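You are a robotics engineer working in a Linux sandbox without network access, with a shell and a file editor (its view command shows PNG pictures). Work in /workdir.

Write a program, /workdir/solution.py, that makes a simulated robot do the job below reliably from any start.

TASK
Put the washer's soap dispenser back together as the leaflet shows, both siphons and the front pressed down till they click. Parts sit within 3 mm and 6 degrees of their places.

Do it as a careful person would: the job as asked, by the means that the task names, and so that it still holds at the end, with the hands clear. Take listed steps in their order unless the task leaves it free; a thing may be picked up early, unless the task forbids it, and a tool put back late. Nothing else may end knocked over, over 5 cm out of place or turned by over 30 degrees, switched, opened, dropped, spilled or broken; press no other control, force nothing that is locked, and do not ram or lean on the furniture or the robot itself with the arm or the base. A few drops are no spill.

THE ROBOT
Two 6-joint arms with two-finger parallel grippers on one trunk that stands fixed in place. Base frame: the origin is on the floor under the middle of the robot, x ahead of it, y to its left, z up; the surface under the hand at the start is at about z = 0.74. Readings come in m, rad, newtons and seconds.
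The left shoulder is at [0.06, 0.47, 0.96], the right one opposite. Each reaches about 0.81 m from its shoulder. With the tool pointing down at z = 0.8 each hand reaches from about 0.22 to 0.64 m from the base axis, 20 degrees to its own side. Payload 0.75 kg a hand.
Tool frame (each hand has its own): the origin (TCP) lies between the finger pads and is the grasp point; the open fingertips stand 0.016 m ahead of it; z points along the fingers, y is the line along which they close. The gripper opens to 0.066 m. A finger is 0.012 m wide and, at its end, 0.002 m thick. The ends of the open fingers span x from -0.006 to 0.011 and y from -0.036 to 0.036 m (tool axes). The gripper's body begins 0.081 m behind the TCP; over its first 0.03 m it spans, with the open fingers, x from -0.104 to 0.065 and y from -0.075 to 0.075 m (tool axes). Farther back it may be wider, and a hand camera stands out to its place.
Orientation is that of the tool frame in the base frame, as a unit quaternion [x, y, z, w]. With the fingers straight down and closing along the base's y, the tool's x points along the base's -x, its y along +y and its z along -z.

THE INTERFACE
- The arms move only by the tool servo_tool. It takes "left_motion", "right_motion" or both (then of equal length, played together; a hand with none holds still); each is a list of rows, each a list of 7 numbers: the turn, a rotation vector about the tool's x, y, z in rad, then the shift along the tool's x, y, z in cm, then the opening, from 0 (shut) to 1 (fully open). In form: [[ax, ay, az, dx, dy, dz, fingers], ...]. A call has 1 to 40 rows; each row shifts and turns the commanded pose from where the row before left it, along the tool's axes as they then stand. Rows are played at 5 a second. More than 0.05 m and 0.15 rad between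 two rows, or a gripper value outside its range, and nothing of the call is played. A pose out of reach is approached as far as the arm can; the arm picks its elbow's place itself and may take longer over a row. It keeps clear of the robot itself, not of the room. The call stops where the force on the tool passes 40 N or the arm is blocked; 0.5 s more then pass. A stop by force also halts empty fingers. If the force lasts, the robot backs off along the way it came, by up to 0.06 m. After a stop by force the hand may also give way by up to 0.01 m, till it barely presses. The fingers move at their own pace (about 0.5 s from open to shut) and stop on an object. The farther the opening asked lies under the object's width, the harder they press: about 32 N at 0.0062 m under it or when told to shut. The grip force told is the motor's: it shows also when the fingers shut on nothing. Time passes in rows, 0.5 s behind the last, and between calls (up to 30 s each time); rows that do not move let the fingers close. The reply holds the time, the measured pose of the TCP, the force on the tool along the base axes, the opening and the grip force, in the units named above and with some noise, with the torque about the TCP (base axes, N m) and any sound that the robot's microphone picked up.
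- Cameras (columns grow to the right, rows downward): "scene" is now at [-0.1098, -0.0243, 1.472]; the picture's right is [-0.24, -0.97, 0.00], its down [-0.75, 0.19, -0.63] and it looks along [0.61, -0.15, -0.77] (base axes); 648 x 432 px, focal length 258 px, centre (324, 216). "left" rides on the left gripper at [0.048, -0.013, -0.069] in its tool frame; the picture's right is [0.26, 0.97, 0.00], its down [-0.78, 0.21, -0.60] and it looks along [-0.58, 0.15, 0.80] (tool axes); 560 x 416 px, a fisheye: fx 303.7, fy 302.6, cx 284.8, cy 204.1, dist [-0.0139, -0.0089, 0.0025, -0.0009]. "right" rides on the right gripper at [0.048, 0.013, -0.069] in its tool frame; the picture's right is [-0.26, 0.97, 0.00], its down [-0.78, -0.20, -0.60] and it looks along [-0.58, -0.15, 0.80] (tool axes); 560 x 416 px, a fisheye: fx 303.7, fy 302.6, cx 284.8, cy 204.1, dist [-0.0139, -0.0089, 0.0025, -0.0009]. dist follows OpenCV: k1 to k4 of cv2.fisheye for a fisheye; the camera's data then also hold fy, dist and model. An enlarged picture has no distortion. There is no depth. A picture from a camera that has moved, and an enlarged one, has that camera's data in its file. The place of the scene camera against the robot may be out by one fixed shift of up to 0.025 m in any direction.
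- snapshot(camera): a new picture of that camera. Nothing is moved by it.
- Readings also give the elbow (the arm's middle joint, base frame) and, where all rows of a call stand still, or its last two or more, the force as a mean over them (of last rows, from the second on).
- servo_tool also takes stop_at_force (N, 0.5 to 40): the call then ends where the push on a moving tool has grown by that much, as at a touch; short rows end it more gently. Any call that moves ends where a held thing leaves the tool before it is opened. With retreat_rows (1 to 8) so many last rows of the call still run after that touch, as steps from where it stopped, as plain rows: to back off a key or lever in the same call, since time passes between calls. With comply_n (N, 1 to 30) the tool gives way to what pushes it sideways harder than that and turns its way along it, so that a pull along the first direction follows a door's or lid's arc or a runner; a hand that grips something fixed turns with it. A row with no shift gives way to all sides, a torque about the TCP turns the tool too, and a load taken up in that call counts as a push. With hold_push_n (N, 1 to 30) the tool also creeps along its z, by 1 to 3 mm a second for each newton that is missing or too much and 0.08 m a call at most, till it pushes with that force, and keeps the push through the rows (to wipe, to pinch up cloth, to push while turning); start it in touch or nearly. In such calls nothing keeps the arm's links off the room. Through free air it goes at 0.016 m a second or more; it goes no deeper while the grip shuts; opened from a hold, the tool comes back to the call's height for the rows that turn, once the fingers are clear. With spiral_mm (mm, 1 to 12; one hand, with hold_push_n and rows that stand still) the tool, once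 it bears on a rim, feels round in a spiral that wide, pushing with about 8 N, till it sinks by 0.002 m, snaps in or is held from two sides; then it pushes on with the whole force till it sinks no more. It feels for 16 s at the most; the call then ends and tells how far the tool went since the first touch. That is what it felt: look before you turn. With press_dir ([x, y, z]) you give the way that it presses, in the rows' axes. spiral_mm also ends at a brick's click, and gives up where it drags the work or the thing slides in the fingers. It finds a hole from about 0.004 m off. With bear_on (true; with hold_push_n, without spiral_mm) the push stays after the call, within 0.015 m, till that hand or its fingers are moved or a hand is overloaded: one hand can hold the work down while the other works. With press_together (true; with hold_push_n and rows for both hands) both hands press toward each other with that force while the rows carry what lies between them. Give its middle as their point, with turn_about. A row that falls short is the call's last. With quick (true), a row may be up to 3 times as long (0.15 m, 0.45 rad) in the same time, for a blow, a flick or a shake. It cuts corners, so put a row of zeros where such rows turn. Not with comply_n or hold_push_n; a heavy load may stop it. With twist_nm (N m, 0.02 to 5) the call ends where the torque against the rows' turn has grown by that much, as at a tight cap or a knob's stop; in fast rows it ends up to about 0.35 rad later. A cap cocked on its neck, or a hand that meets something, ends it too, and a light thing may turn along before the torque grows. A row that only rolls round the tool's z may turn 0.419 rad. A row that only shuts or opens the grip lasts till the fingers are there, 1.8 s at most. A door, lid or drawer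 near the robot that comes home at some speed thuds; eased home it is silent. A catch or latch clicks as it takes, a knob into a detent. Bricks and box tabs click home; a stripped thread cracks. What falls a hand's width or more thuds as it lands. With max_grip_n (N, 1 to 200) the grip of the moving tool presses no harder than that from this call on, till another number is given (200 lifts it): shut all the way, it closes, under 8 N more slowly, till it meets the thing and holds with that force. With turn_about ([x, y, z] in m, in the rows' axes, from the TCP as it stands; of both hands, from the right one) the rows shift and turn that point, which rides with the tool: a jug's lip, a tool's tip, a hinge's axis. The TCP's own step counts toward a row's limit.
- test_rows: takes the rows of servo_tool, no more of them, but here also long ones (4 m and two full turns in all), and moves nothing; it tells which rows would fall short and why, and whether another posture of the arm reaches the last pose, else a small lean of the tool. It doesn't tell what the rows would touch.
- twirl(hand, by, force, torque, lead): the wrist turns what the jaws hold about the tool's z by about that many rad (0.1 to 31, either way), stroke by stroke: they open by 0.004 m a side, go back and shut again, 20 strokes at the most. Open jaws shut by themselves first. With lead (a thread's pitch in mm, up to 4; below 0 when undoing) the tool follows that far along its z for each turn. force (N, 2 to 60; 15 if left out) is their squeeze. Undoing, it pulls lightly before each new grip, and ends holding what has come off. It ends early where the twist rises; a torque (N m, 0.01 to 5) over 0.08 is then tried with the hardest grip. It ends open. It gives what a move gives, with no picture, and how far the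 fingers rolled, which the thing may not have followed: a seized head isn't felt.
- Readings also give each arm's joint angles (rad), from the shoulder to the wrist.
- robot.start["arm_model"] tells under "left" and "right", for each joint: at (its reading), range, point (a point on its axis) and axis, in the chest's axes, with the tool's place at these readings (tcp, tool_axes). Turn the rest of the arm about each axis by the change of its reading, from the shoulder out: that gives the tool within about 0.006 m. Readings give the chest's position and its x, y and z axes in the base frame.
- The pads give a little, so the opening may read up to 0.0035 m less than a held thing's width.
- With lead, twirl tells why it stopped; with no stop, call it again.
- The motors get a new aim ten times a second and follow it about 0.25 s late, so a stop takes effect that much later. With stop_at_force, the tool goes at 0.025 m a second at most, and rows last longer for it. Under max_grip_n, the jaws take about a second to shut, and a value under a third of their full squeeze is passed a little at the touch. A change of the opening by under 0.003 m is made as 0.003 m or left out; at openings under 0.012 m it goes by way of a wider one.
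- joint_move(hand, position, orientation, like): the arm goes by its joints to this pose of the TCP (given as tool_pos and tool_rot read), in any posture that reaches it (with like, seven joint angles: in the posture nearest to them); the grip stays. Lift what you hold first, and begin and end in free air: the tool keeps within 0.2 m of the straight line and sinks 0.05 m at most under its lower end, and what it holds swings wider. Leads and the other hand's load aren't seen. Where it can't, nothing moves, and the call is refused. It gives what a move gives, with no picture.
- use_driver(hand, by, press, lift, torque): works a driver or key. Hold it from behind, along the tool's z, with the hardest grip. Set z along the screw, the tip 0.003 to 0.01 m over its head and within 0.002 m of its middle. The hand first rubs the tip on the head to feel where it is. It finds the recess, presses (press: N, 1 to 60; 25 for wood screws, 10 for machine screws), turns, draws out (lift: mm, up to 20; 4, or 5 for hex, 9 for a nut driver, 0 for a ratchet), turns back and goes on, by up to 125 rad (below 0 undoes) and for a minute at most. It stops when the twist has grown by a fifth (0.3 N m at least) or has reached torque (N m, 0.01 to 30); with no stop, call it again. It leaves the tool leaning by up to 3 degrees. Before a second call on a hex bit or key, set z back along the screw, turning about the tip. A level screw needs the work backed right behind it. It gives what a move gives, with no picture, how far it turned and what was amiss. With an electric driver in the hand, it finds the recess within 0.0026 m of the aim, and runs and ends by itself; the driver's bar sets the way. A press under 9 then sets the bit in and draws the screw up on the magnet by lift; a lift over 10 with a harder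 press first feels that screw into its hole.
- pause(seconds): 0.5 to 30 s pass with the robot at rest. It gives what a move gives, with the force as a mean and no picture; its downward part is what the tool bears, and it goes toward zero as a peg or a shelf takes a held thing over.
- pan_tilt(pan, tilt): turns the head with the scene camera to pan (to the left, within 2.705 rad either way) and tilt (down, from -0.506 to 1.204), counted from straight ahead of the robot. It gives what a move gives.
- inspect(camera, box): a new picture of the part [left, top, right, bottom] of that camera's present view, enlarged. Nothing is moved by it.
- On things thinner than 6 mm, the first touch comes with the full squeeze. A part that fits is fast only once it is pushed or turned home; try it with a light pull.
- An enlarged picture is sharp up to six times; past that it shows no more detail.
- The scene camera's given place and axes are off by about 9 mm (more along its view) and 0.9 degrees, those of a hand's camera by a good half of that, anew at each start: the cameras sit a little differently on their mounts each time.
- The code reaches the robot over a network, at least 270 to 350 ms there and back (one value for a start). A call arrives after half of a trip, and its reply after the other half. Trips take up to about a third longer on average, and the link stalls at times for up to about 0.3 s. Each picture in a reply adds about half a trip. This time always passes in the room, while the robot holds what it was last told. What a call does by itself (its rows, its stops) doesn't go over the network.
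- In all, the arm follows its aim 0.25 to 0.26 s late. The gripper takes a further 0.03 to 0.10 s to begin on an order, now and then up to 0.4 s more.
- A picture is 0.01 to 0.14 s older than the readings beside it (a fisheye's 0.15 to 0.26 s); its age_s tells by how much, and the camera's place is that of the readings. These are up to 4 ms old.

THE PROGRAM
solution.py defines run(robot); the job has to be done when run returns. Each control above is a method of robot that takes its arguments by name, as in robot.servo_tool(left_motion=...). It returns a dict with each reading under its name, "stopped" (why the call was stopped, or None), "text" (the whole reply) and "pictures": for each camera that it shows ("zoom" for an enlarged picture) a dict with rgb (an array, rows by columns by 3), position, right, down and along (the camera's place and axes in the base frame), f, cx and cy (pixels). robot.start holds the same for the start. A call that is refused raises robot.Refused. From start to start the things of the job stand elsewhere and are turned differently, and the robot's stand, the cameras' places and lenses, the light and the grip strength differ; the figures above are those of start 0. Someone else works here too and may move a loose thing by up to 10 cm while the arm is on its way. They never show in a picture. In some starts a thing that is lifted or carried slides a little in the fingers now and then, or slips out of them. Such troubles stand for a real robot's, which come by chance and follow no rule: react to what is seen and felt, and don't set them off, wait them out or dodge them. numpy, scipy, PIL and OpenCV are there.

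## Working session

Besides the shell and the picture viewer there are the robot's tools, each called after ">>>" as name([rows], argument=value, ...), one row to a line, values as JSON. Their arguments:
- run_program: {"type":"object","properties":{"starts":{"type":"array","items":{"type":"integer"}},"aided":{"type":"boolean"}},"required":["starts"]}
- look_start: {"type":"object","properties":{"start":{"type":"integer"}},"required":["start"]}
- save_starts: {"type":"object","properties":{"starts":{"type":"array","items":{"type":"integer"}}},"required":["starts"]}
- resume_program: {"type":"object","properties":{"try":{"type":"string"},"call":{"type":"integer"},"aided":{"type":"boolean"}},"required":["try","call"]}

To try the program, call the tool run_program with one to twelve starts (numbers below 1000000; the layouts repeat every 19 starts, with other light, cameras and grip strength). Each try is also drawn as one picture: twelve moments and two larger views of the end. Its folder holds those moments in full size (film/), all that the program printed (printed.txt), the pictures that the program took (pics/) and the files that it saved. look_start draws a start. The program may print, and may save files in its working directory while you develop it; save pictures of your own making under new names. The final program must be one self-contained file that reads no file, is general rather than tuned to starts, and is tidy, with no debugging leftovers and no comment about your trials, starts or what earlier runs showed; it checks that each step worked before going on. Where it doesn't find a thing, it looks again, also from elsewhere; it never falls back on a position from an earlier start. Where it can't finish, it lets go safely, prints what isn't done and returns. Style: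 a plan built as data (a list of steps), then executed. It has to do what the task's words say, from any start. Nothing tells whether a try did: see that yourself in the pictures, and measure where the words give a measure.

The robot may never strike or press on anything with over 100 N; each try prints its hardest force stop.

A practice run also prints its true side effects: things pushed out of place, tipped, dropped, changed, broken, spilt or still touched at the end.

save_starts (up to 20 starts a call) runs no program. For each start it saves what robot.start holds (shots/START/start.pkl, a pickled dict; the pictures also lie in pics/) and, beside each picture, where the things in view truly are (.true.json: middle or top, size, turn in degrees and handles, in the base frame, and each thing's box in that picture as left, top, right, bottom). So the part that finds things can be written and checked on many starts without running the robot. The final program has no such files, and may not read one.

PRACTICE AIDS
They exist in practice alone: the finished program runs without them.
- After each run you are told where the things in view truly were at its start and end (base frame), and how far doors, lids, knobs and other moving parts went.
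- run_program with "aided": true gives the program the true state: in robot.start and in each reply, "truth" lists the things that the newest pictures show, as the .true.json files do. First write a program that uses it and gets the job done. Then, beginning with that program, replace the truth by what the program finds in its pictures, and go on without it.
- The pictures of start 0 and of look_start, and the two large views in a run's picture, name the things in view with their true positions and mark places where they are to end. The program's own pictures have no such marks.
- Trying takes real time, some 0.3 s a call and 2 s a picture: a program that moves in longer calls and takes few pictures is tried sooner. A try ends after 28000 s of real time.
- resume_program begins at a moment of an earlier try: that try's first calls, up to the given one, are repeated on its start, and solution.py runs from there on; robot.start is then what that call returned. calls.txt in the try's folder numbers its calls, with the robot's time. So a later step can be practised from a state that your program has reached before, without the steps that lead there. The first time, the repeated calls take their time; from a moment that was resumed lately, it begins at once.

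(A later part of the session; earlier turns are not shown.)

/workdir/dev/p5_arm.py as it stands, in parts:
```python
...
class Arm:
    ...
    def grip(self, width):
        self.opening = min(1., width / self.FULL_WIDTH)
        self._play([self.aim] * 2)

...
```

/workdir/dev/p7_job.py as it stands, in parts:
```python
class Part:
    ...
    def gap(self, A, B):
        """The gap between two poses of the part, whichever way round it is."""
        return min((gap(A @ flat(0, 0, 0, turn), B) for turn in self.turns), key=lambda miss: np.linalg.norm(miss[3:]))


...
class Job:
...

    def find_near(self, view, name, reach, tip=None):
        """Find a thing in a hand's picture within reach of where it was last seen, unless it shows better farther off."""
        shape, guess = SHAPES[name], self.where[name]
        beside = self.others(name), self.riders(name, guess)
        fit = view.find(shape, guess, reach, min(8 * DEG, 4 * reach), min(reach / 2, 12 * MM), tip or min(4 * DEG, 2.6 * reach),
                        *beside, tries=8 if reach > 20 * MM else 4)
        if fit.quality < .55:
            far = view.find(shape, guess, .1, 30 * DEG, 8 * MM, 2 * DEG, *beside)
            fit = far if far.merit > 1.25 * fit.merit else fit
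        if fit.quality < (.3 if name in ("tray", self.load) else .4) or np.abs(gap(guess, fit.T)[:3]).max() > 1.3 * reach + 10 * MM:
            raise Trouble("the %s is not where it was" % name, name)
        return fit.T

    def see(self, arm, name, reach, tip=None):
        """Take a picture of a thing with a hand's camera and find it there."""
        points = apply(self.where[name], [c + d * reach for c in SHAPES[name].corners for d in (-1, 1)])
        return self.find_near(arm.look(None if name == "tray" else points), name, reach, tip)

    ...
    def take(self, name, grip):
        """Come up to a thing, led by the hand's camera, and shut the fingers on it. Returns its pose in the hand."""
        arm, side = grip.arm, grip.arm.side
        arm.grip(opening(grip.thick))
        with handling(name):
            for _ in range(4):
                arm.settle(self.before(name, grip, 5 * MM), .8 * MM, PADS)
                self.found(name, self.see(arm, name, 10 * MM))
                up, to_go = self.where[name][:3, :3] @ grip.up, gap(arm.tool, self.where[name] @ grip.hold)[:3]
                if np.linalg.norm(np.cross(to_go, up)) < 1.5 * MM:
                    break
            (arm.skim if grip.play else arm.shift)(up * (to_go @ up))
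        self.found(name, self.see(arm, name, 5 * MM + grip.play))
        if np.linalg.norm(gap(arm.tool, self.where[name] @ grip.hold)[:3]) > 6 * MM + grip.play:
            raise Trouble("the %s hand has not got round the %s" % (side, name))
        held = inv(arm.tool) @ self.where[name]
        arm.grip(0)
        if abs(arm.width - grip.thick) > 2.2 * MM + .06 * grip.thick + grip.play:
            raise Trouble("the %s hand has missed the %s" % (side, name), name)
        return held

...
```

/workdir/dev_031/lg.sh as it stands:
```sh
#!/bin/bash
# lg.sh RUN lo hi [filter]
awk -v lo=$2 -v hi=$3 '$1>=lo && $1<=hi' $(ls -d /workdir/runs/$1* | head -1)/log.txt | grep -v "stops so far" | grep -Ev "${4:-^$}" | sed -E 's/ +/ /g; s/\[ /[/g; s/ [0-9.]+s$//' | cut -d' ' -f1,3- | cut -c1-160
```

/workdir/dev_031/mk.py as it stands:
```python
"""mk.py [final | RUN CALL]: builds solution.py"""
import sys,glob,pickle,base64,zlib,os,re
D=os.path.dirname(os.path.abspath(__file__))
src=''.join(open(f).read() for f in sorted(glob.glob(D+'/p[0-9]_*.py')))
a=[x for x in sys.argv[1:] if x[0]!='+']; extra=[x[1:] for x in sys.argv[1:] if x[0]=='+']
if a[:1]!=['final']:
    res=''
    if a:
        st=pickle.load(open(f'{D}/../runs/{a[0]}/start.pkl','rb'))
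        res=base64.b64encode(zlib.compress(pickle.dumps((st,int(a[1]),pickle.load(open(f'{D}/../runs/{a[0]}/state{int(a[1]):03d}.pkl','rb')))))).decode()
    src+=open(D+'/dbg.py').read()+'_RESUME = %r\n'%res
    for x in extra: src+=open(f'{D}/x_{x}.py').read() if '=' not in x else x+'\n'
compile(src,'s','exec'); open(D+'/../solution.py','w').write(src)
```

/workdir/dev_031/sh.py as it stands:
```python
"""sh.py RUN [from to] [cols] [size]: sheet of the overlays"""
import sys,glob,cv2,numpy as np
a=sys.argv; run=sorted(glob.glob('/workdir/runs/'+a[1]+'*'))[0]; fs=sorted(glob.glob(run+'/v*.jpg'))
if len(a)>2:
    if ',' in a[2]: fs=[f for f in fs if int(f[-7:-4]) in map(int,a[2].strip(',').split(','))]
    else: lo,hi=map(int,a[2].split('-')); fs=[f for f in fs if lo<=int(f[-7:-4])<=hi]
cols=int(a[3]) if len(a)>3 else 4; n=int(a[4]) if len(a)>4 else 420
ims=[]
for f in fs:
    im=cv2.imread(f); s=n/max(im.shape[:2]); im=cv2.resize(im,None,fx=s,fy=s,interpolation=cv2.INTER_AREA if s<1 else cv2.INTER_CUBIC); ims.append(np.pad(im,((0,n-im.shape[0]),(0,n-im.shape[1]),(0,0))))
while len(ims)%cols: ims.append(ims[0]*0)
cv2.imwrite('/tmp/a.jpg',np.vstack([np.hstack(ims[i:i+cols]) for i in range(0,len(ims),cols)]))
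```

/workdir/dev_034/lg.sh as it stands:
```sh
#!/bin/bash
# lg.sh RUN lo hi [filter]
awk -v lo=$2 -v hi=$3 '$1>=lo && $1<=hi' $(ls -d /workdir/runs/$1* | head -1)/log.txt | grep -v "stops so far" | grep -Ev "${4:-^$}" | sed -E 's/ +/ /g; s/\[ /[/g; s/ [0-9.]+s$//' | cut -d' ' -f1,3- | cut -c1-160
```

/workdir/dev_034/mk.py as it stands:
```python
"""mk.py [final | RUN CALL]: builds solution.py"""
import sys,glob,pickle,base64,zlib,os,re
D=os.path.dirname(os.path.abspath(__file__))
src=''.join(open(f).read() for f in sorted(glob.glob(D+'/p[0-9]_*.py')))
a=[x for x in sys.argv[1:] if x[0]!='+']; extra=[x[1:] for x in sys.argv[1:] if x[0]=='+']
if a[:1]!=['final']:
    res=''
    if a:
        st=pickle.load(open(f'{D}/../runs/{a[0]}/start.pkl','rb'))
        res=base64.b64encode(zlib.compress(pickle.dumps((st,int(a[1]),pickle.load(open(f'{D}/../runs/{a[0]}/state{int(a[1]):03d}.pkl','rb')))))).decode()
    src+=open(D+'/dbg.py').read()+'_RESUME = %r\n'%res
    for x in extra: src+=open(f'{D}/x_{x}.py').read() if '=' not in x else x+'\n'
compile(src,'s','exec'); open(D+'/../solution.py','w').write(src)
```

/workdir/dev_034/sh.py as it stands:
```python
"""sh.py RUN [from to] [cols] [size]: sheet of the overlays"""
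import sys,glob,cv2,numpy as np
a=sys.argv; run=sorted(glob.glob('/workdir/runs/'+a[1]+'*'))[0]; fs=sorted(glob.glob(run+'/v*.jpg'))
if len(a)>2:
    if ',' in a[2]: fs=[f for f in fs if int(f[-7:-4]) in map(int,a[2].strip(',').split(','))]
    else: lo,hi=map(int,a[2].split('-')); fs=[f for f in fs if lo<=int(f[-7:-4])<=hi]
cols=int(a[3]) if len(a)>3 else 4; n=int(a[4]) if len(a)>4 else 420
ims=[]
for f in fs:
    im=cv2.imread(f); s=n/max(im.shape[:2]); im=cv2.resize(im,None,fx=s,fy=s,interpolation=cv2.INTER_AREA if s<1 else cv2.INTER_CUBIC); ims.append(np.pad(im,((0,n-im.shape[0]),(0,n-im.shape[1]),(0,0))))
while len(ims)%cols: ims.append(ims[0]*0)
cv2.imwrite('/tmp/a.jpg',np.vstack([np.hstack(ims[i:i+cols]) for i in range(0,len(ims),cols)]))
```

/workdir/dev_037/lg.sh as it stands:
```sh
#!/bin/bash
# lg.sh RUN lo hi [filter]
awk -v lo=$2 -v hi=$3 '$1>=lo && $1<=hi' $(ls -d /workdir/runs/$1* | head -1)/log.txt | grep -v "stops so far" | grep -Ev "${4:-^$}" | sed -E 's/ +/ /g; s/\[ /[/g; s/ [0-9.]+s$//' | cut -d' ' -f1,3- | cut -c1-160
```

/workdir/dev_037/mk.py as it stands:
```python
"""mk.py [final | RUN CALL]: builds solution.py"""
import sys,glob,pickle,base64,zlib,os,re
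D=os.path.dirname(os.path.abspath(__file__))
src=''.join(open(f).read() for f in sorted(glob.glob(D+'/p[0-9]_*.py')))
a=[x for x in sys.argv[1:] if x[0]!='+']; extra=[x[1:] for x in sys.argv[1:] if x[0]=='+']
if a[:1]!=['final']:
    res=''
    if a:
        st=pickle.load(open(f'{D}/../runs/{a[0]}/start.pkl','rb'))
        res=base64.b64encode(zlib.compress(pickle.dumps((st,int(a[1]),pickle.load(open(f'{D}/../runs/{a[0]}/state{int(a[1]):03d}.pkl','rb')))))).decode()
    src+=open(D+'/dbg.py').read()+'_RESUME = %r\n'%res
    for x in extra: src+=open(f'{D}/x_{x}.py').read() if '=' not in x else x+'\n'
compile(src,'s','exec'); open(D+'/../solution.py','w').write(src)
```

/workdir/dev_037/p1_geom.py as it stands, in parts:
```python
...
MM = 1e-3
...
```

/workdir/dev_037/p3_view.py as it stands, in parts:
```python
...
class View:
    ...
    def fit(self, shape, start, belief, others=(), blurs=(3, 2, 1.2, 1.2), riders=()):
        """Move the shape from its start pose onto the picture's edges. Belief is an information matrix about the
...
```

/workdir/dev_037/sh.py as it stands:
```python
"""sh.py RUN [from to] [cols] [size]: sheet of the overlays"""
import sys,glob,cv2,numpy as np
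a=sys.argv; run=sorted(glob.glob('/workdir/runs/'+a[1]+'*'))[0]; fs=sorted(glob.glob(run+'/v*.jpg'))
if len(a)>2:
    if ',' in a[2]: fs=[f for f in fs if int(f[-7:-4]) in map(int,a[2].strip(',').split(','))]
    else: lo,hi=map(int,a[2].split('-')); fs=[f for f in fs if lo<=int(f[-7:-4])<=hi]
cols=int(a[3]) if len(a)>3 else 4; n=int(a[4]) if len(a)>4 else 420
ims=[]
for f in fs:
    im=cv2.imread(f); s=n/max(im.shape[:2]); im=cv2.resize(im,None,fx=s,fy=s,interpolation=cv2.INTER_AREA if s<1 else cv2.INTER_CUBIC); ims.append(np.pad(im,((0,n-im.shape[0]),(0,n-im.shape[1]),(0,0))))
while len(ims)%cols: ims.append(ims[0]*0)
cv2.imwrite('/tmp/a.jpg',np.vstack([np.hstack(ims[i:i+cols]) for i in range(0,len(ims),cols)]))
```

```bash
cd /workdir; ls runs | tail -4; dev/lg.sh 046 315 392 "scan|== |grip|find tray" | head -70; python3 dev/sh.py 046 316-392 6 300
```

```text
044_start32
045_start32
046_start24
047_start31
315 move (420.0 -380.0 1020.0) yaw 0.0 tilt 0.0 bend 1.63 miss [-1. 4.7 -0.6] mm [0.8 -0.2 0.5] deg
315 second_look 2.43 t2 2.42 t1
315 choose right tab True thick 18.0 hold [4. -3.5 75. ] tool (453.9 -129.8 818.5) yaw 171.6 tilt 2.0
318 move (451.9 -130.9 881.5) yaw 171.6 tilt 2.0 bend 1.20 miss [1.1 1.2 0.1] mm [-0.1 0.3 0. ] deg
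319 find front q0.65 m4.0 (459.5 -129.5 745.9) yaw -99.8 tilt 1.8 d [-0.8 -4.4 2.1] mm [-1.5 0.1 -1.4] deg
321 settle x1 bend 1.24 miss [-0.5 -0.5 -0.1] mm [-0.2 0.2 -0.1] deg
322 find front q0.61 m4.4 (459.3 -130.6 746.1) yaw -99.9 tilt 1.5 d [-0.2 -1.1 0.2] mm [-0.3 0.4 -0.1] deg
323 shift [0.6 -0.4 -25.5] short [-0.1 -1.6 -1.7] F [-0.2 1.7 2.6]
324 find front q0.39 m1.5 (459.0 -130.8 746.6) yaw -100.1 tilt 1.4 d [-0.2 -0.2 0.5] mm [0.3 0. -0.3] deg
324 find front q0.55 m1.8 (544.8 -145.2 744.8) yaw -100.3 tilt 1.4 d [85.6 -14.6 -1.3] mm [0.5 -0.1 -0.4] deg
324 !! TROUBLE the front is not where it was
325 move (453.5 -131.9 863.9) yaw 170.3 tilt 1.6 bend 1.20 miss [0.6 1.8 -0.8] mm [-0.1 0.1 0.2] deg
327 move (420.0 -380.0 1020.0) yaw 0.0 tilt 0.0 bend 1.63 miss [0.2 2.9 0. ] mm [0.5 -0.5 0.3] deg
330 move (493.3 -133.8 954.0) yaw 0.0 tilt 0.0 bend 0.68 miss [3.3 2.4 0.1] mm [0.2 -0.1 -0. ] deg
332 move (420.0 -380.0 1020.0) yaw 0.0 tilt 0.0 bend 1.63 miss [0.1 3.8 -0.9] mm [0.8 -0.4 0.5] deg
332 second_look 2.43 t2 2.42 t2
332 choose right tab True thick 18.0 hold [4. 3.5 75. ] tool (460.5 -130.6 818.7) yaw -8.4 tilt 2.2
334 move (458.4 -131.9 881.7) yaw -8.4 tilt 2.2 bend 1.19 miss [1.4 -0.5 0. ] mm [0.3 0.1 0.2] deg
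335 find front q0.76 m6.4 (461.5 -125.5 742.8) yaw -99.3 tilt 3.8 d [1.4 -0.8 -1. ] mm [0.9 -1.3 -0.9] deg
338 settle x2 bend 1.29 miss [-0.3 -0.1 0.6] mm [0.1 -0.1 -0.1] deg
339 find front q0.60 m4.5 (462.6 -124.8 741.9) yaw -99.4 tilt 5.2 d [1.1 0.7 -0.9] mm [1.5 -0.7 -0.1] deg
340 settle x1 bend 1.32 miss [0.2 0.2 -0.4] mm [-0.3 0. -0.3] deg
341 find front q0.54 m3.9 (463.1 -124.3 742.1) yaw -99.4 tilt 5.7 d [0.5 0.4 0.2] mm [0.3 -0.3 0.1] deg
341 find front q0.54 m3.8 (463.2 -124.2 742.1) yaw -99.4 tilt 5.8 d [0.6 0.5 0.1] mm [0.4 -0.4 0.1] deg
342 shift [1.9 1.7 -25.4] short [0.1 0.2 0.8] F [-0.9 -0.5 2.4]
343 find front q0.41 m2.4 (462.9 -124.8 743.0) yaw -99.4 tilt 5.4 d [-0.2 -0.4 0.9] mm [0. 0.3 -0. ] deg
343 find front q0.71 m3.1 (377.8 -111.3 738.9) yaw -99.6 tilt 4.7 d [-85.3 13. -3.2] mm [-0.8 0.5 -0.3] deg
343 !! TROUBLE the front is not where it was
344 move (460.6 -133.5 864.1) yaw -9.7 tilt 4.9 bend 1.27 miss [0.7 1.2 -1.9] mm [-0.1 0.1 -0. ] deg
345 move (420.0 -380.0 1020.0) yaw 0.0 tilt 0.0 bend 1.63 miss [-0. 4.7 -3. ] mm [0.6 -0.2 0.4] deg
348 move (495.1 -134.7 954.0) yaw 0.0 tilt 0.0 bend 0.67 miss [2.8 3.1 -2.3] mm [0.1 0. -0. ] deg
350 move (420.0 -380.0 1020.0) yaw 0.0 tilt 0.0 bend 1.63 miss [0.2 4.8 -2. ] mm [0.5 -0.4 0.2] deg
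350 second_look 2.41 t2 2.40 t2
350 choose right tab True thick 18.0 hold [4. -3.5 75. ] tool (453.0 -129.5 819.9) yaw 171.5 tilt 2.5
353 move (450.5 -130.5 882.9) yaw 171.5 tilt 2.5 bend 1.22 miss [1.4 0.9 -1.1] mm [0.1 -0. -0.1] deg
354 find front q0.65 m5.1 (459.6 -130.6 746.2) yaw -99.7 tilt 2.3 d [-0.5 -5.8 1. ] mm [-2.3 0.5 -1.3] deg
359 settle x4 bend 1.23 miss [0.3 0.7 0.2] mm [-0.1 -0.2 0.2] deg
360 find front q0.56 m3.0 (459.3 -130.5 746.1) yaw -100.2 tilt 2.0 d [-0.3 0. -0.1] mm [0.6 -0.1 -0.4] deg
361 settle x1 bend 1.25 miss [-0. 0.6 -0.2] mm [-0. -0.2 0.2] deg
362 find front q0.55 m2.9 (459.3 -130.2 746.1) yaw -100.1 tilt 1.7 d [-0. 0.3 0.1] mm [0.3 0.3 0.1] deg
363 shift [0.7 -0.2 -25.7] short [1.2 -0.2 -0. ] F [0.3 0.9 2.9]
364 find front q0.38 m1.4 (458.1 -130.5 746.2) yaw -100.2 tilt 1.6 d [-1.2 -0.2 0. ] mm [0.2 0. -0.1] deg
364 find front q0.56 m1.8 (545.1 -145.0 744.4) yaw -100.4 tilt 1.6 d [85.8 -14.8 -1.8] mm [0.4 -0.1 -0.3] deg
364 !! TROUBLE the front is not where it was
365 move (452.1 -133.3 863.9) yaw 170.0 tilt 2.2 bend 1.23 miss [-0.7 1.3 -1.7] mm [-0. 0.2 0.5] deg
367 move (420.0 -380.0 1020.0) yaw 0.0 tilt 0.0 bend 1.63 miss [-0.4 2.6 -1.6] mm [0.5 -0.1 0.3] deg
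370 move (494.4 -140.4 954.0) yaw 0.0 tilt 0.0 bend 0.70 miss [4.5 2.7 -1.3] mm [0.1 0. 0. ] deg
372 move (420.0 -380.0 1020.0) yaw 0.0 tilt 0.0 bend 1.64 miss [-1.6 4.3 -2.2] mm [0.5 -0.3 0.5] deg
372 second_look 2.43 t4 2.37 t2
372 choose right tab True thick 18.0 hold [4. 3.5 75. ] tool (462.3 -131.1 812.4) yaw -8.3 tilt 3.9
374 move (460.0 -134.6 875.2) yaw -8.3 tilt 3.9 bend 1.23 miss [1.3 -0.5 -1. ] mm [-0.3 0.1 0.3] deg
375 find front q0.66 m5.1 (458.7 -127.6 745.4) yaw -99.5 tilt 0.3 d [-3.5 -5.2 7.6] mm [-3. 2.4 -1.2] deg
380 settle x4 bend 1.17 miss [0.4 -0.8 0.9] mm [-0.1 0.1 -0.3] deg
381 find front q0.62 m4.5 (459.0 -127.3 744.7) yaw -99.6 tilt 1.6 d [0.3 0.2 -0.6] mm [0.5 -1.7 -0.1] deg
383 settle x2 bend 1.22 miss [0.6 0.6 1.1] mm [-0. 0.1 0. ] deg
384 find front q0.63 m4.8 (460.6 -126.9 743.3) yaw -99.6 tilt 2.8 d [1.6 0.4 -1.5] mm [0.7 -0.9 0. ] deg
385 settle x1 bend 1.26 miss [0. 0.4 0.5] mm [0.1 -0. 0.2] deg
386 find front q0.63 m4.8 (462.0 -125.4 742.6) yaw -99.5 tilt 4.4 d [1.4 1.5 -0.7] mm [1.3 -1. 0.2] deg
387 settle x1 bend 1.30 miss [-0.3 0.1 0.2] mm [0. 0. -0.1] deg
388 find front q0.60 m4.0 (461.8 -126.2 742.8) yaw -99.8 tilt 3.8 d [-0.2 -0.8 0.2] mm [-0.5 0.3 -0.3] deg
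389 shift [1.4 1. -25.7] short [0.6 0.3 1.1] F [0.6 0.3 3. ]
390 find front q0.46 m2.6 (461.8 -127.1 743.7) yaw -100.1 tilt 3.6 d [0. -0.9 0.9] mm [-0.1 0.2 -0.4] deg
390 find front q0.77 m3.3 (377.0 -111.8 739.9) yaw -99.8 tilt 3.7 d [-84.8 14.5 -2.9] mm [0.2 0.3 0. ] deg
390 !! TROUBLE the front is not where it was
391 move (459.4 -133.7 864.1) yaw -9.6 tilt 4.3 bend 1.27 miss [-0.2 0.6 -1.7] mm [-0.1 0.2 0.1] deg
392 move (420.0 -380.0 1020.0) yaw 0.0 tilt 0.0 bend 1.63 miss [0.9 4.8 -3.5] mm [0.5 -0.2 0. ] deg
```

View /tmp/a.jpg

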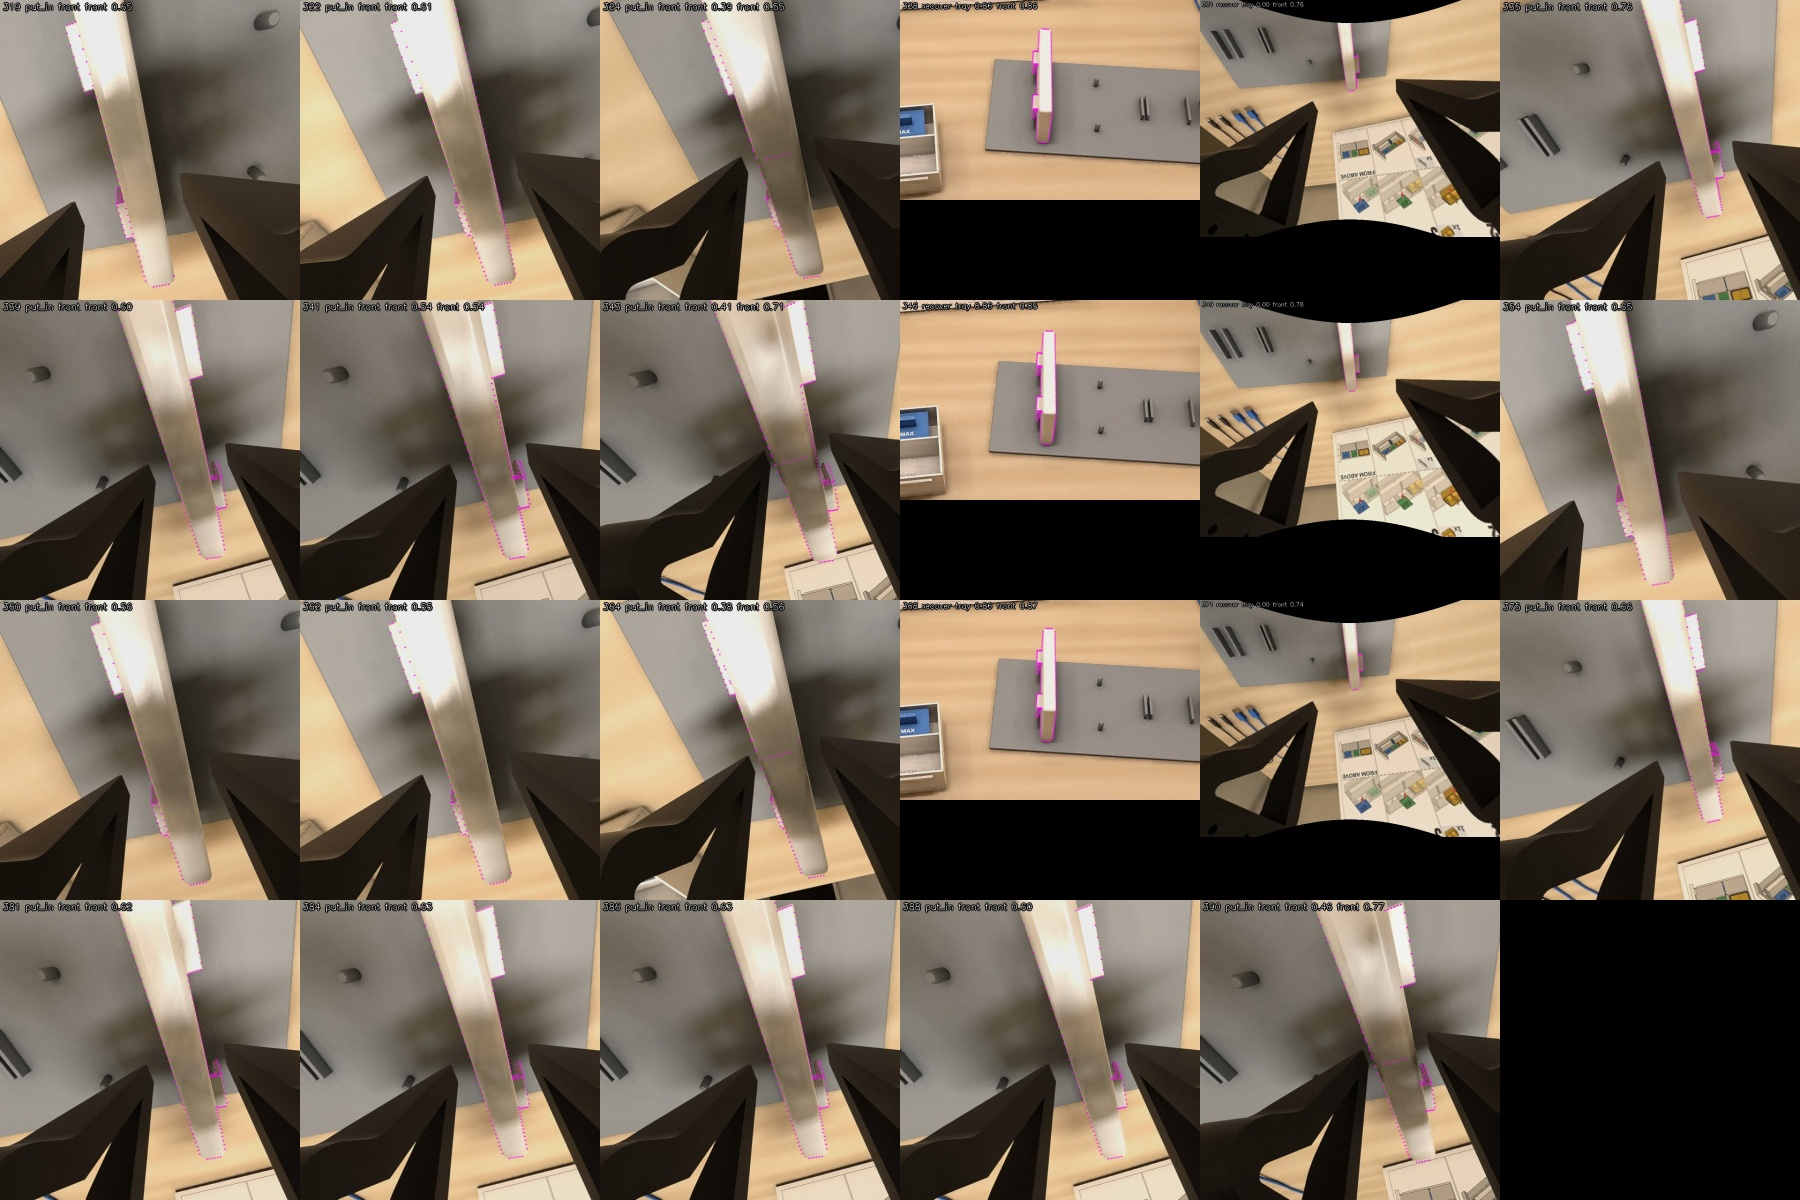

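```bash
cd /workdir/dev; python3 - <<'E'
s=open('p7_job.py').read()
s=s.replace('''    def find_near(self, view, name, reach, tip=None):
        """Find a thing in a hand's picture within reach of where it was last seen, unless it shows better farther off."""
''','''    def find_near(self, view, name, reach, tip=None, flanked=False):
        """Find a thing in a hand's picture within reach of where it was last seen, unless it shows better farther off.
        Flanked by the fingers it shows poorly, but cannot be far."""
''')
s=s.replace('''        if fit.quality < .55:
            far =''','''        if fit.quality < .55 and not flanked:
            far =''')
s=s.replace('''        if fit.quality < (.3 if name in ("tray", self.load) else .4) or np.abs(gap(guess, fit.T)[:3]).max() > 1.3 * reach + 10 * MM:
''','''        least = .25 if flanked else .3 if name in ("tray", self.load) else .4
        if fit.quality < least or np.abs(gap(guess, fit.T)[:3]).max() > 1.3 * reach + 10 * MM:
''')
s=s.replace('''    def see(self, arm, name, reach, tip=None):''','''    def see(self, arm, name, reach, tip=None, flanked=False):''')
s=s.replace('''points), name, reach, tip)''','''points), name, reach, tip, flanked)''')
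s=s.replace('''self.see(arm, name, 5 * MM + grip.play))''','''self.see(arm, name, 5 * MM + grip.play, flanked=True))''')
open('p7_job.py','w').write(s)
E
grep -n "flanked" p7_job.py | cut -c1-150; python3 mk.py; rm -rf ../dev_047; cp -r ../dev ../dev_047
```

```text
268:    def find_near(self, view, name, reach, tip=None, flanked=False):
275:        if fit.quality < .55 and not flanked:
278:        least = .25 if flanked else .3 if name in ("tray", self.load) else .4
283:    def see(self, arm, name, reach, tip=None, flanked=False):
286:        return self.find_near(arm.look(None if name == "tray" else points), name, reach, tip, flanked)
338:        self.found(name, self.see(arm, name, 5 * MM + grip.play, flanked=True))
```

>>> run_program(starts=[43,44,45,46,47,48])

```text
start 43: the program ran to its end; ended at 762 s after 294 calls; force stops 0; side effects: none; picture: runs/048_start43/film.png
truly, at the start (base frame, m): soap dispenser middle [0.484, 0.178, 0.765], turned -30.0 degrees; soap divider middle [0.426, -0.283, 0.778], turned -99.0 degrees; prewash insert middle [0.468, -0.083, 0.778], turned 30.0 degrees; bleach siphon middle [0.395, -0.203, 0.774], turned -99.0 degrees; softener siphon middle [0.481, -0.218, 0.774], turned -99.0 degrees; dispenser front middle [0.414, -0.356, 0.786], turned -99.0 degrees; draining board middle [0.436, -0.225, 0.752], turned -99.0 degrees; teal t-shirt middle [0.63, 0.533, 0.781], its own corners (two of the hem, then the upper outer ends) [[0.694, 0.533, 0.746], [0.633, 0.53, 0.746], [0.595, 0.627, 0.746], [0.68, 0.452, 0.746]], the middle of its top edge [0.555, 0.562, 0.751], 18% lying open
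truly, at the end (base frame, m): soap dispenser middle [0.397, 0.138, 0.765], turned -88.0 degrees; soap divider middle [0.37, 0.156, 0.776], turned 92.0 degrees; prewash insert middle [0.427, 0.216, 0.776], turned 92.0 degrees; bleach siphon middle [0.429, 0.134, 0.775], turned -88.0 degrees; softener siphon middle [0.432, 0.061, 0.775], turned -88.0 degrees; dispenser front middle [0.403, 0.007, 0.78], turned -87.0 degrees; bottom letter boxes door middle [0.547, -0.606, 1.07], turned to 0.0 degrees (shut 0.0, open 105.0); network plug middle [0.566, -0.438, 0.746], turned 90.0 degrees; draining board middle [0.435, -0.225, 0.752], turned -99.0 degrees; third letter boxes door middle [0.547, -0.606, 1.21], turned to 0.0 degrees (shut 0.0, open 105.0); network plug middle [0.566, -0.482, 0.746], turned 90.0 degrees; power plug middle [0.568, -0.538, 0.745], turned 90.0 degrees; power plug middle [0.568, -0.582, 0.745], turned 90.0 degrees; teal t-shirt middle [0.63, 0.533, 0.781], its own corners (two of the hem, then the upper outer ends) [[0.694, 0.533, 0.746], [0.633, 0.53, 0.746], [0.595, 0.627, 0.746], [0.68, 0.452, 0.746]], the middle of its top edge [0.555, 0.562, 0.751], 18% lying open; blue network lead middle [0.698, -0.46, 0.743]; second letter boxes door middle [0.547, -0.606, 1.35], turned to 0.0 degrees (shut 0.0, open 105.0)
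truly, parts that move: bottom letter boxes door turns from 0 (shut) to 105 (open) degrees: 0 at the start, 0 to 0 on the way, 0 at the end; third letter boxes door turns from 0 (shut) to 105 (open) degrees: 0 at the start, 0 to 0 on the way, 0 at the end; second letter boxes door turns from 0 (shut) to 105 (open) degrees: 0 at the start, 0 to 0 on the way, 0 at the end
The dispenser is put together.

start 44: the program ran to its end; ended at 746 s after 283 calls; force stops 0; side effects: none; picture: runs/048_start44/film.png
truly, at the start (base frame, m): soap dispenser middle [0.428, 0.089, 0.765], turned -145.0 degrees; soap divider middle [0.439, -0.399, 0.778], turned -89.0 degrees; prewash insert middle [0.477, -0.149, 0.777], turned -79.0 degrees; bleach siphon middle [0.394, -0.327, 0.774], turned -89.0 degrees; softener siphon middle [0.482, -0.326, 0.774], turned -89.0 degrees; dispenser front middle [0.44, -0.474, 0.786], turned -89.0 degrees; draining board middle [0.438, -0.341, 0.752], turned -89.0 degrees
truly, at the end (base frame, m): soap dispenser middle [0.394, 0.025, 0.765], turned -90.0 degrees; soap divider middle [0.366, 0.045, 0.776], turned -90.0 degrees; prewash insert middle [0.425, 0.101, 0.776], turned 90.0 degrees; bleach siphon middle [0.425, 0.02, 0.775], turned -91.0 degrees; softener siphon middle [0.424, -0.053, 0.775], turned 90.0 degrees; dispenser front middle [0.393, -0.105, 0.78], turned -90.0 degrees; draining board middle [0.438, -0.341, 0.752], turned -89.0 degrees; teal t-shirt middle [0.63, 0.433, 0.781], its own corners (two of the hem, then the upper outer ends) [[0.694, 0.433, 0.746], [0.633, 0.43, 0.746], [0.595, 0.527, 0.746], [0.68, 0.352, 0.746]], the middle of its top edge [0.555, 0.462, 0.751],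 18% lying open; network plug middle [0.566, -0.538, 0.746], turned 90.0 degrees; bottom letter boxes door middle [0.547, -0.706, 1.07], turned to 0.0 degrees (shut 0.0, open 105.0); network plug middle [0.566, -0.582, 0.746], turned 90.0 degrees; third letter boxes door middle [0.547, -0.706, 1.21], turned to 0.0 degrees (shut 0.0, open 105.0); power plug middle [0.568, -0.638, 0.745], turned 90.0 degrees; washing tub middle [0.715, 0.44, 0.777], turned 0.0 degrees; blue network lead middle [0.698, -0.56, 0.743]; power plug middle [0.568, -0.682, 0.745], turned 90.0 degrees
truly, parts that move: bottom letter boxes door turns from 0 (shut) to 105 (open) degrees: 0 at the start, 0 to 0 on the way, 0 at the end; third letter boxes door turns from 0 (shut) to 105 (open) degrees: 0 at the start, 0 to 0 on the way, 0 at the end
The dispenser is put together.

start 45: the program ran to its end; ended at 774 s after 311 calls; force stops 0; side effects: none; picture: runs/048_start45/film.png
truly, at the start (base frame, m): soap dispenser middle [0.457, 0.192, 0.765], turned -145.0 degrees; soap divider middle [0.432, -0.289, 0.778], turned -91.0 degrees; prewash insert middle [0.375, -0.098, 0.778], turned -117.0 degrees; bleach siphon middle [0.39, -0.215, 0.774], turned -91.0 degrees; softener siphon middle [0.478, -0.217, 0.774], turned -91.0 degrees; dispenser front middle [0.431, -0.364, 0.786], turned -91.0 degrees; draining board middle [0.434, -0.231, 0.752], turned -91.0 degrees
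truly, at the end (base frame, m): soap dispenser middle [0.396, 0.118, 0.765], turned -86.0 degrees; soap divider middle [0.367, 0.136, 0.776], turned 94.0 degrees; prewash insert middle [0.421, 0.195, 0.776], turned -86.0 degrees; bleach siphon middle [0.428, 0.115, 0.775], turned -86.0 degrees; softener siphon middle [0.433, 0.043, 0.775], turned -86.0 degrees; dispenser front middle [0.406, -0.012, 0.78], turned -86.0 degrees; bottom letter boxes door middle [0.547, -0.606, 1.07], turned to 0.0 degrees (shut 0.0, open 105.0); draining board middle [0.436, -0.231, 0.752], turned -91.0 degrees; network plug middle [0.566, -0.438, 0.746], turned 90.0 degrees; third letter boxes door middle [0.547, -0.606, 1.21], turned to 0.0 degrees (shut 0.0, open 105.0); network plug middle [0.566, -0.482, 0.746], turned 90.0 degrees; power plug middle [0.568, -0.538, 0.745], turned 90.0 degrees; power plug middle [0.568, -0.582, 0.745], turned 90.0 degrees; teal t-shirt middle [0.63, 0.533, 0.781], its own corners (two of the hem, then the upper outer ends) [[0.694, 0.533, 0.746], [0.633, 0.53, 0.746], [0.595, 0.627, 0.746], [0.68, 0.452, 0.746]], the middle of its top edge [0.555, 0.562, 0.751], 18% lying open; blue network lead middle [0.698, -0.46, 0.743]; second letter boxes door middle [0.547, -0.606, 1.35], turned to 0.0 degrees (shut 0.0, open 105.0)
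truly, parts that move: bottom letter boxes door turns from 0 (shut) to 105 (open) degrees: 0 at the start, 0 to 0 on the way, 0 at the end; third letter boxes door turns from 0 (shut) to 105 (open) degrees: 0 at the start, 0 to 0 on the way, 0 at the end; second letter boxes door turns from 0 (shut) to 105 (open) degrees: 0 at the start, 0 to 0 on the way, 0 at the end
The dispenser is put together.

start 46: the program ran to its end; ended at 670 s after 257 calls; force stops 0; side effects: none; picture: runs/048_start46/film.png
truly, at the start (base frame, m): soap dispenser middle [0.42, 0.114, 0.765], turned -75.0 degrees; soap divider middle [0.392, -0.342, 0.778], turned -89.0 degrees; prewash insert middle [0.428, -0.09, 0.777], turned -73.0 degrees; bleach siphon middle [0.327, -0.252, 0.774], turned 62.0 degrees; softener siphon middle [0.417, -0.23, 0.774], turned 156.0 degrees; dispenser front middle [0.393, -0.416, 0.786], turned -89.0 degrees; draining board middle [0.391, -0.284, 0.752], turned -89.0 degrees
truly, at the end (base frame, m): soap dispenser middle [0.39, 0.065, 0.765], turned -87.0 degrees; soap divider middle [0.363, 0.084, 0.776], turned 93.0 degrees; prewash insert middle [0.417, 0.142, 0.776], turned 93.0 degrees; bleach siphon middle [0.422, 0.062, 0.775], turned -87.0 degrees; softener siphon middle [0.425, -0.011, 0.775], turned 93.0 degrees; dispenser front middle [0.397, -0.066, 0.78], turned -87.0 degrees; draining board middle [0.391, -0.284, 0.752], turned -89.0 degrees; bottom letter boxes door middle [0.497, -0.656, 1.07], turned to 0.0 degrees (shut 0.0, open 105.0); network plug middle [0.516, -0.488, 0.746], turned 90.0 degrees; teal t-shirt middle [0.58, 0.483, 0.781], its own corners (two of the hem, then the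 upper outer ends) [[0.644, 0.483, 0.746], [0.583, 0.48, 0.746], [0.545, 0.577, 0.746], [0.63, 0.402, 0.746]], the middle of its top edge [0.505, 0.512, 0.751], 18% lying open; network plug middle [0.516, -0.532, 0.746], turned 90.0 degrees; third letter boxes door middle [0.497, -0.656, 1.21], turned to 0.0 degrees (shut 0.0, open 105.0); power plug middle [0.518, -0.588, 0.745], turned 90.0 degrees; blue network lead middle [0.648, -0.51, 0.743]; power plug middle [0.518, -0.632, 0.745], turned 90.0 degrees; washing tub middle [0.665, 0.49, 0.777], turned 0.0 degrees
truly, parts that move: bottom letter boxes door turns from 0 (shut) to 105 (open) degrees: 0 at the start, 0 to 0 on the way, 0 at the end; third letter boxes door turns from 0 (shut) to 105 (open) degrees: 0 at the start, 0 to 0 on the way, 0 at the end; second letter boxes door turns from 0 (shut) to 105 (open) degrees: 0 at the start, 0 to 0 on the way, 0 at the end
The dispenser is put together.

start 47: the program ran to its end; ended at 674 s after 251 calls; force stops 0; side effects: none; picture: runs/048_start47/film.png
truly, at the start (base frame, m): soap dispenser middle [0.419, 0.119, 0.765], turned -95.0 degrees; soap divider middle [0.372, -0.326, 0.778], turned -89.0 degrees; prewash insert middle [0.4, -0.127, 0.778], turned 159.0 degrees; bleach siphon middle [0.327, -0.254, 0.774], turned -89.0 degrees; softener siphon middle [0.399, -0.243, 0.774], turned 117.0 degrees; dispenser front middle [0.374, -0.401, 0.786], turned -89.0 degrees; draining board middle [0.371, -0.268, 0.752], turned -89.0 degrees; dispenser leaflet middle [0.726, 0.002, 0.873], turned -94.0 degrees
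truly, at the end (base frame, m): soap dispenser middle [0.377, 0.074, 0.765], turned -87.0 degrees; soap divider middle [0.349, 0.092, 0.776], turned 93.0 degrees; prewash insert middle [0.403, 0.153, 0.776], turned 93.0 degrees; bleach siphon middle [0.408, 0.071, 0.775], turned 93.0 degrees; softener siphon middle [0.412, -0.002, 0.775], turned 93.0 degrees; dispenser front middle [0.384, -0.057, 0.78], turned -87.0 degrees; bottom letter boxes door middle [0.497, -0.656, 1.07], turned to 0.0 degrees (shut 0.0, open 105.0); draining board middle [0.371, -0.268, 0.752], turned -89.0 degrees; network plug middle [0.516, -0.488, 0.746], turned 90.0 degrees; teal t-shirt middle [0.58, 0.483, 0.781], its own corners (two of the hem, then the upper outer ends) [[0.644, 0.483, 0.746], [0.583, 0.48, 0.746], [0.545, 0.577, 0.746], [0.63, 0.402, 0.746]], the middle of its top edge [0.505, 0.512, 0.751], 18% lying open; network plug middle [0.516, -0.532, 0.746], turned 90.0 degrees; third letter boxes door middle [0.497, -0.656, 1.21], turned to 0.0 degrees (shut 0.0, open 105.0); power plug middle [0.518, -0.588, 0.745], turned 90.0 degrees; blue network lead middle [0.648, -0.51, 0.743]; power plug middle [0.518, -0.632, 0.745], turned 90.0 degrees; washing tub middle [0.665, 0.49, 0.777], turned 0.0 degrees
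truly, parts that move: bottom letter boxes door turns from 0 (shut) to 105 (open) degrees: 0 at the start, 0 to 0 on the way, 0 at the end; third letter boxes door turns from 0 (shut) to 105 (open) degrees: 0 at the start, 0 to 0 on the way, 0 at the end
The dispenser is put together.

start 48: the program ran to its end; ended at 780 s after 305 calls; force stops 0; side effects: none; picture: runs/048_start48/film.png
truly, at the start (base frame, m): soap dispenser middle [0.413, 0.225, 0.765], turned -17.0 degrees; soap divider middle [0.426, -0.3, 0.778], turned -90.0 degrees; prewash insert middle [0.457, -0.043, 0.776], turned 98.0 degrees; bleach siphon middle [0.368, -0.21, 0.774], turned -141.0 degrees; softener siphon middle [0.47, -0.227, 0.774], turned -90.0 degrees; dispenser front middle [0.426, -0.375, 0.786], turned -90.0 degrees; draining board middle [0.426, -0.242, 0.752], turned -90.0 degrees
truly, at the end (base frame, m): soap dispenser middle [0.401, 0.102, 0.765], turned -88.0 degrees; soap divider middle [0.373, 0.121, 0.776], turned -88.0 degrees; prewash insert middle [0.429, 0.18, 0.776], turned -87.0 degrees; bleach siphon middle [0.432, 0.098, 0.775], turned -88.0 degrees; softener siphon middle [0.435, 0.025, 0.775], turned -89.0 degrees; dispenser front middle [0.405, -0.029, 0.78], turned -88.0 degrees; bottom letter boxes door middle [0.547, -0.606, 1.07], turned to 0.0 degrees (shut 0.0, open 105.0); draining board middle [0.427, -0.242, 0.752], turned -90.0 degrees; network plug middle [0.566, -0.438, 0.746], turned 90.0 degrees; third letter boxes door middle [0.547, -0.606, 1.21], turned to 0.0 degrees (shut 0.0, open 105.0); network plug middle [0.566, -0.482, 0.746], turned 90.0 degrees; power plug middle [0.568, -0.538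, 0.745], turned 90.0 degrees; power plug middle [0.568, -0.582, 0.745], turned 90.0 degrees; teal t-shirt middle [0.629, 0.533, 0.781], its own corners (two of the hem, then the upper outer ends) [[0.694, 0.533, 0.746], [0.633, 0.531, 0.746], [0.595, 0.627, 0.746], [0.68, 0.452, 0.746]], the middle of its top edge [0.554, 0.562, 0.751], 18% lying open; blue network lead middle [0.698, -0.46, 0.743]; second letter boxes door middle [0.547, -0.606, 1.35], turned to 0.0 degrees (shut 0.0, open 105.0)
truly, parts that move: bottom letter boxes door turns from 0 (shut) to 105 (open) degrees: 0 at the start, 0 to 0 on the way, 0 at the end; third letter boxes door turns from 0 (shut) to 105 (open) degrees: 0 at the start, 0 to 0 on the way, 0 at the end; second letter boxes door turns from 0 (shut) to 105 (open) degrees: 0 at the start, 0 to 0 on the way, 0 at the end
Trouble: the tray is not where it was
The dispenser is put together.
```

```bash
cd /workdir; ls runs/048_start48 | grep -v -E "^v[0-9]|^state" ; python3 dev/sm.py 48 | cut -c1-170; grep -n -B8 "TROUBLE" runs/048_start48/log.txt | sed -E 's/ +/ /g' | cut -c1-150
```

```text
calls.txt
film
film.png
joints.pkl
log.txt
pics
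printed.txt
solution.py
start.pkl
views.pkl
# 048_start43 294   762
     6 survey t0.80 p0.65 | 
     8 bring_tr t0.55 | 
    32 insert p0.68 h0.68 t0.58 | z56 L21(-1.2,-0.3) s1 s-0 s0 s-0 press4 [-0 0 -1 -0 -1 0]
    79 bleach s p0.71 h0.69 t0.58 | z48 L7(-0.2,0.6) s1 s2 s0 click20
   118 softener p0.72 h0.72 t0.64 | z48 L17(0.5,0.6) s-0 s-2 s-1 click22
   165 divider p0.60 h0.51 t0.60 | z56 L14(-0.3,-0.7) s-3 s0 s-1 s-2 press4 [-1 1 -0 0 -0 0]
   208 bring_tr t0.62 | 
   239 front p0.60 t0.57 h0.69 | z65 z68 L12(14.5,0.6) s1 s0 s-2 s-2 s1 s1 s3 s0 click16
# 048_start44 283   746
     6 survey t0.79 p0.64 | 
     8 bring_tr t0.57 | 
    29 insert p0.73 h0.66 t0.67 | z50 L20(-0.6,-0.2) s-1 s-1 s-0 s-1 press4 [-1 0 -0 -1 -0 1]
    78 bleach s p0.71 h0.68 t0.66 | z48 L6(0.4,0.1) s0 s-1 s0 click18
   114 softener p0.73 h0.60 t0.68 | z46 L13(-0.7,-0.4) s1 s0 s-1 click22
   158 divider p0.67 h0.74 t0.62 | z55 L9(-0.3,-0.9) s-1 s1 s0 s-1 press4 [-0 -0 -1 -0 -0 -0]
   192 bring_tr t0.63 | 
   227 front p0.56 t0.71 h0.65 | z66 L9(13.2,-0.9) s-0 s0 s-0 s0 s0 s0 s-0 s-1 click16
# 048_start45 311   774
     6 survey t0.75 p0.55 | 
     8 bring_tr t0.54 | 
    26 insert p0.66 h0.66 t0.55 | z49 L6(0.3,0.1) s-0 s2 s-1 s-1 press4 [1 2 -4 -2 -2 -0]
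    57 bleach s p0.67 h0.65 t0.58 | z50 L6(0.,-0.1) s-5 s-5 s-5 s-5 s-5 s-5 s-5 s-5 s-5 s-5 s-5 s0 L4(1.8,-0.1) s-5 s-5 s-6 s-6 s-5 s-6 s-6 s-5 s-5 s-6 s-5 s1 L5(0.5,0.8)
   129 softener p0.70 h0.67 t0.60 | z49 L7(0.8,0.2) s-5 s-5 s-5 s-5 s-5 s-5 s-5 s-5 s-5 s-5 s-5 s1 L5(2.3,0.1) s-5 s-5 s-5 s-5 s-5 s-5 s-5 s-5 s-5 s-5 s-5 s1 L7(0.3,1.8) 
   204 divider p0.66 h0.64 t0.54 | z57 L6(0.4,0.5) s-3 s-0 s-2 s-1 press4 [-1 -0 -1 -0 0 -0]
   240 bring_tr t0.59 | 
   260 front p0.59 t0.61 h0.61 | z65 L8(13.6,-0.8) s0 s0 s0 s1 s1 s-0 s0 s0 click18
# 048_start46 257   670
     6 survey t0.80 p0.67 | 
     8 bring_tr t0.59 | 
    29 insert p0.73 h0.72 t0.73 | z48 L10(-0.2,0.1) s-1 s-0 s1 s-0 press4 [-2 -0 -0 -1 -0 0]
    65 bleach s p0.69 h0.69 t0.67 | z51 z54 L12(0.2,0.2) s-0 s1 s0 click20
   108 softener p0.71 h0.67 t0.73 | z50 z54 L6(0.5,-0.1) s-1 s-1 s-2 click16
   146 divider p0.62 h0.59 t0.69 | z62 L10(-0.2,0.7) s-1 s-2 s-2 s-2 press4 [-0 0 -1 -0 1 -0]
   184 bring_tr t0.62 | 
   204 front p0.62 t0.73 h0.67 | z65 z68 L8(13.,-0.1) s1 s1 s-3 s-3 s-3 s-4 s-4 s-4 s-4 s-4 s-1 s-0 s-0 click14
# 048_start47 251   674
     6 survey t0.81 p0.74 | 
     8 bring_tr t0.56 | 
    25 insert p0.70 h0.66 t0.63 | z50 L9(0.1,-0.1) s-3 s-1 s-2 s-1 press4 [0 -0 -0 -1 -0 1]
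    63 bleach s p0.65 h0.71 t0.64 | z49 L9(-0.7,-0.4) s0 s1 s0 click16
   104 softener p0.68 h0.72 t0.65 | z49 L6(-0.,-0.2) s0 s0 s0 click16
   139 divider p0.59 h0.59 t0.59 | z64 L6(1.,0.1) s-1 s-1 s3 s1 press4 [-1 0 -1 -1 0 -0]
   175 bring_tr t0.61 | 
   198 front p0.68 t0.69 h0.67 | z66 L7(14.2,-0.6) s1 s0 s1 s1 s1 s1 s0 s-0 click22
# 048_start48 305   780
     6 survey t0.83 p0.70 | 
     8 bring_tr t0.21 | @ 14 the tray is not where it was
    14 recover t0.81 | 
    17 bring_tr t0.58 | 
    37 insert p0.66 h0.60 t0.51 | z49 L5(0.5,-0.1) s-0 s-1 s-1 s-2 press4 [-1 1 -0 0 -1 0]
    70 bleach s p0.63 h0.63 t0.57 | z49 L5(0.6,0.2) s1 s-0 s-0 click22
   106 softener p0.70 h0.68 t0.60 | z49 L6(0.8,-0.1) s-5 s-5 s-5 s-5 s-5 s-5 s-5 s-5 s-5 s-5 s-5 s1 L9(1.7,-0.2) s-4 s-4 s-4 s-5 s-5 s-4 s-5 s-5 s-5 s-5 s-4 s-0 L7(-0.6,1
   188 bring_tr t0.54 p0.69 h0.75 | z56 L5(-0.1,-0.3) s-0 s0 s2 s-0 press4 [-1 -0 -2 -1 0 -0]
   235 bring_tr t0.56 | 
   255 front p0.64 t0.57 h0.69 | z66 L7(14.,-0.2) s1 s1 s-2 s-3 s0 s1 s2 s0 click18
18- 8 10 == bring_tray alongside
19- 9 22 move (414.5 243.0 864.0) yaw -16.3 tilt 0.0 bend 1.74 miss [ 0.8 0.5 -1.3] mm [-0.1 0.3 0.1] deg
20- 10 22 find tray q0.62 m11.9 (415.0 225.5 738.3) yaw -19.7 tilt 1.1 d [ 12.6 -17.3 -1.7] mm [ 0.5 -1. -3.5] deg 1.3s
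21- 10 22 level bias [-0.5 1. 3.5]
22- 11 26 grip 21.0 -> 21.2
23- 13 32 settle x2 bend 1.70 miss [-0.2 -0.1 -0.3] mm [ 0.1 0.2 -0.3] deg
24- 14 32 find tray q0.21 m0.2 (401.2 237.4 732.6) yaw -16.8 tilt 0.7 d [-12.8 13. -5.9] mm [-0.6 0.4 -0.5] deg 0.4s
25- 14 32 find tray q0.54 m7.8 (435.7 168.6 738.7) yaw -16.8 tilt 0.0 d [ 21.7 -55.8 0.2] mm [-0. -0. -0.5] deg 2.7s
26: 14 32 !! TROUBLE the tray is not where it was
```

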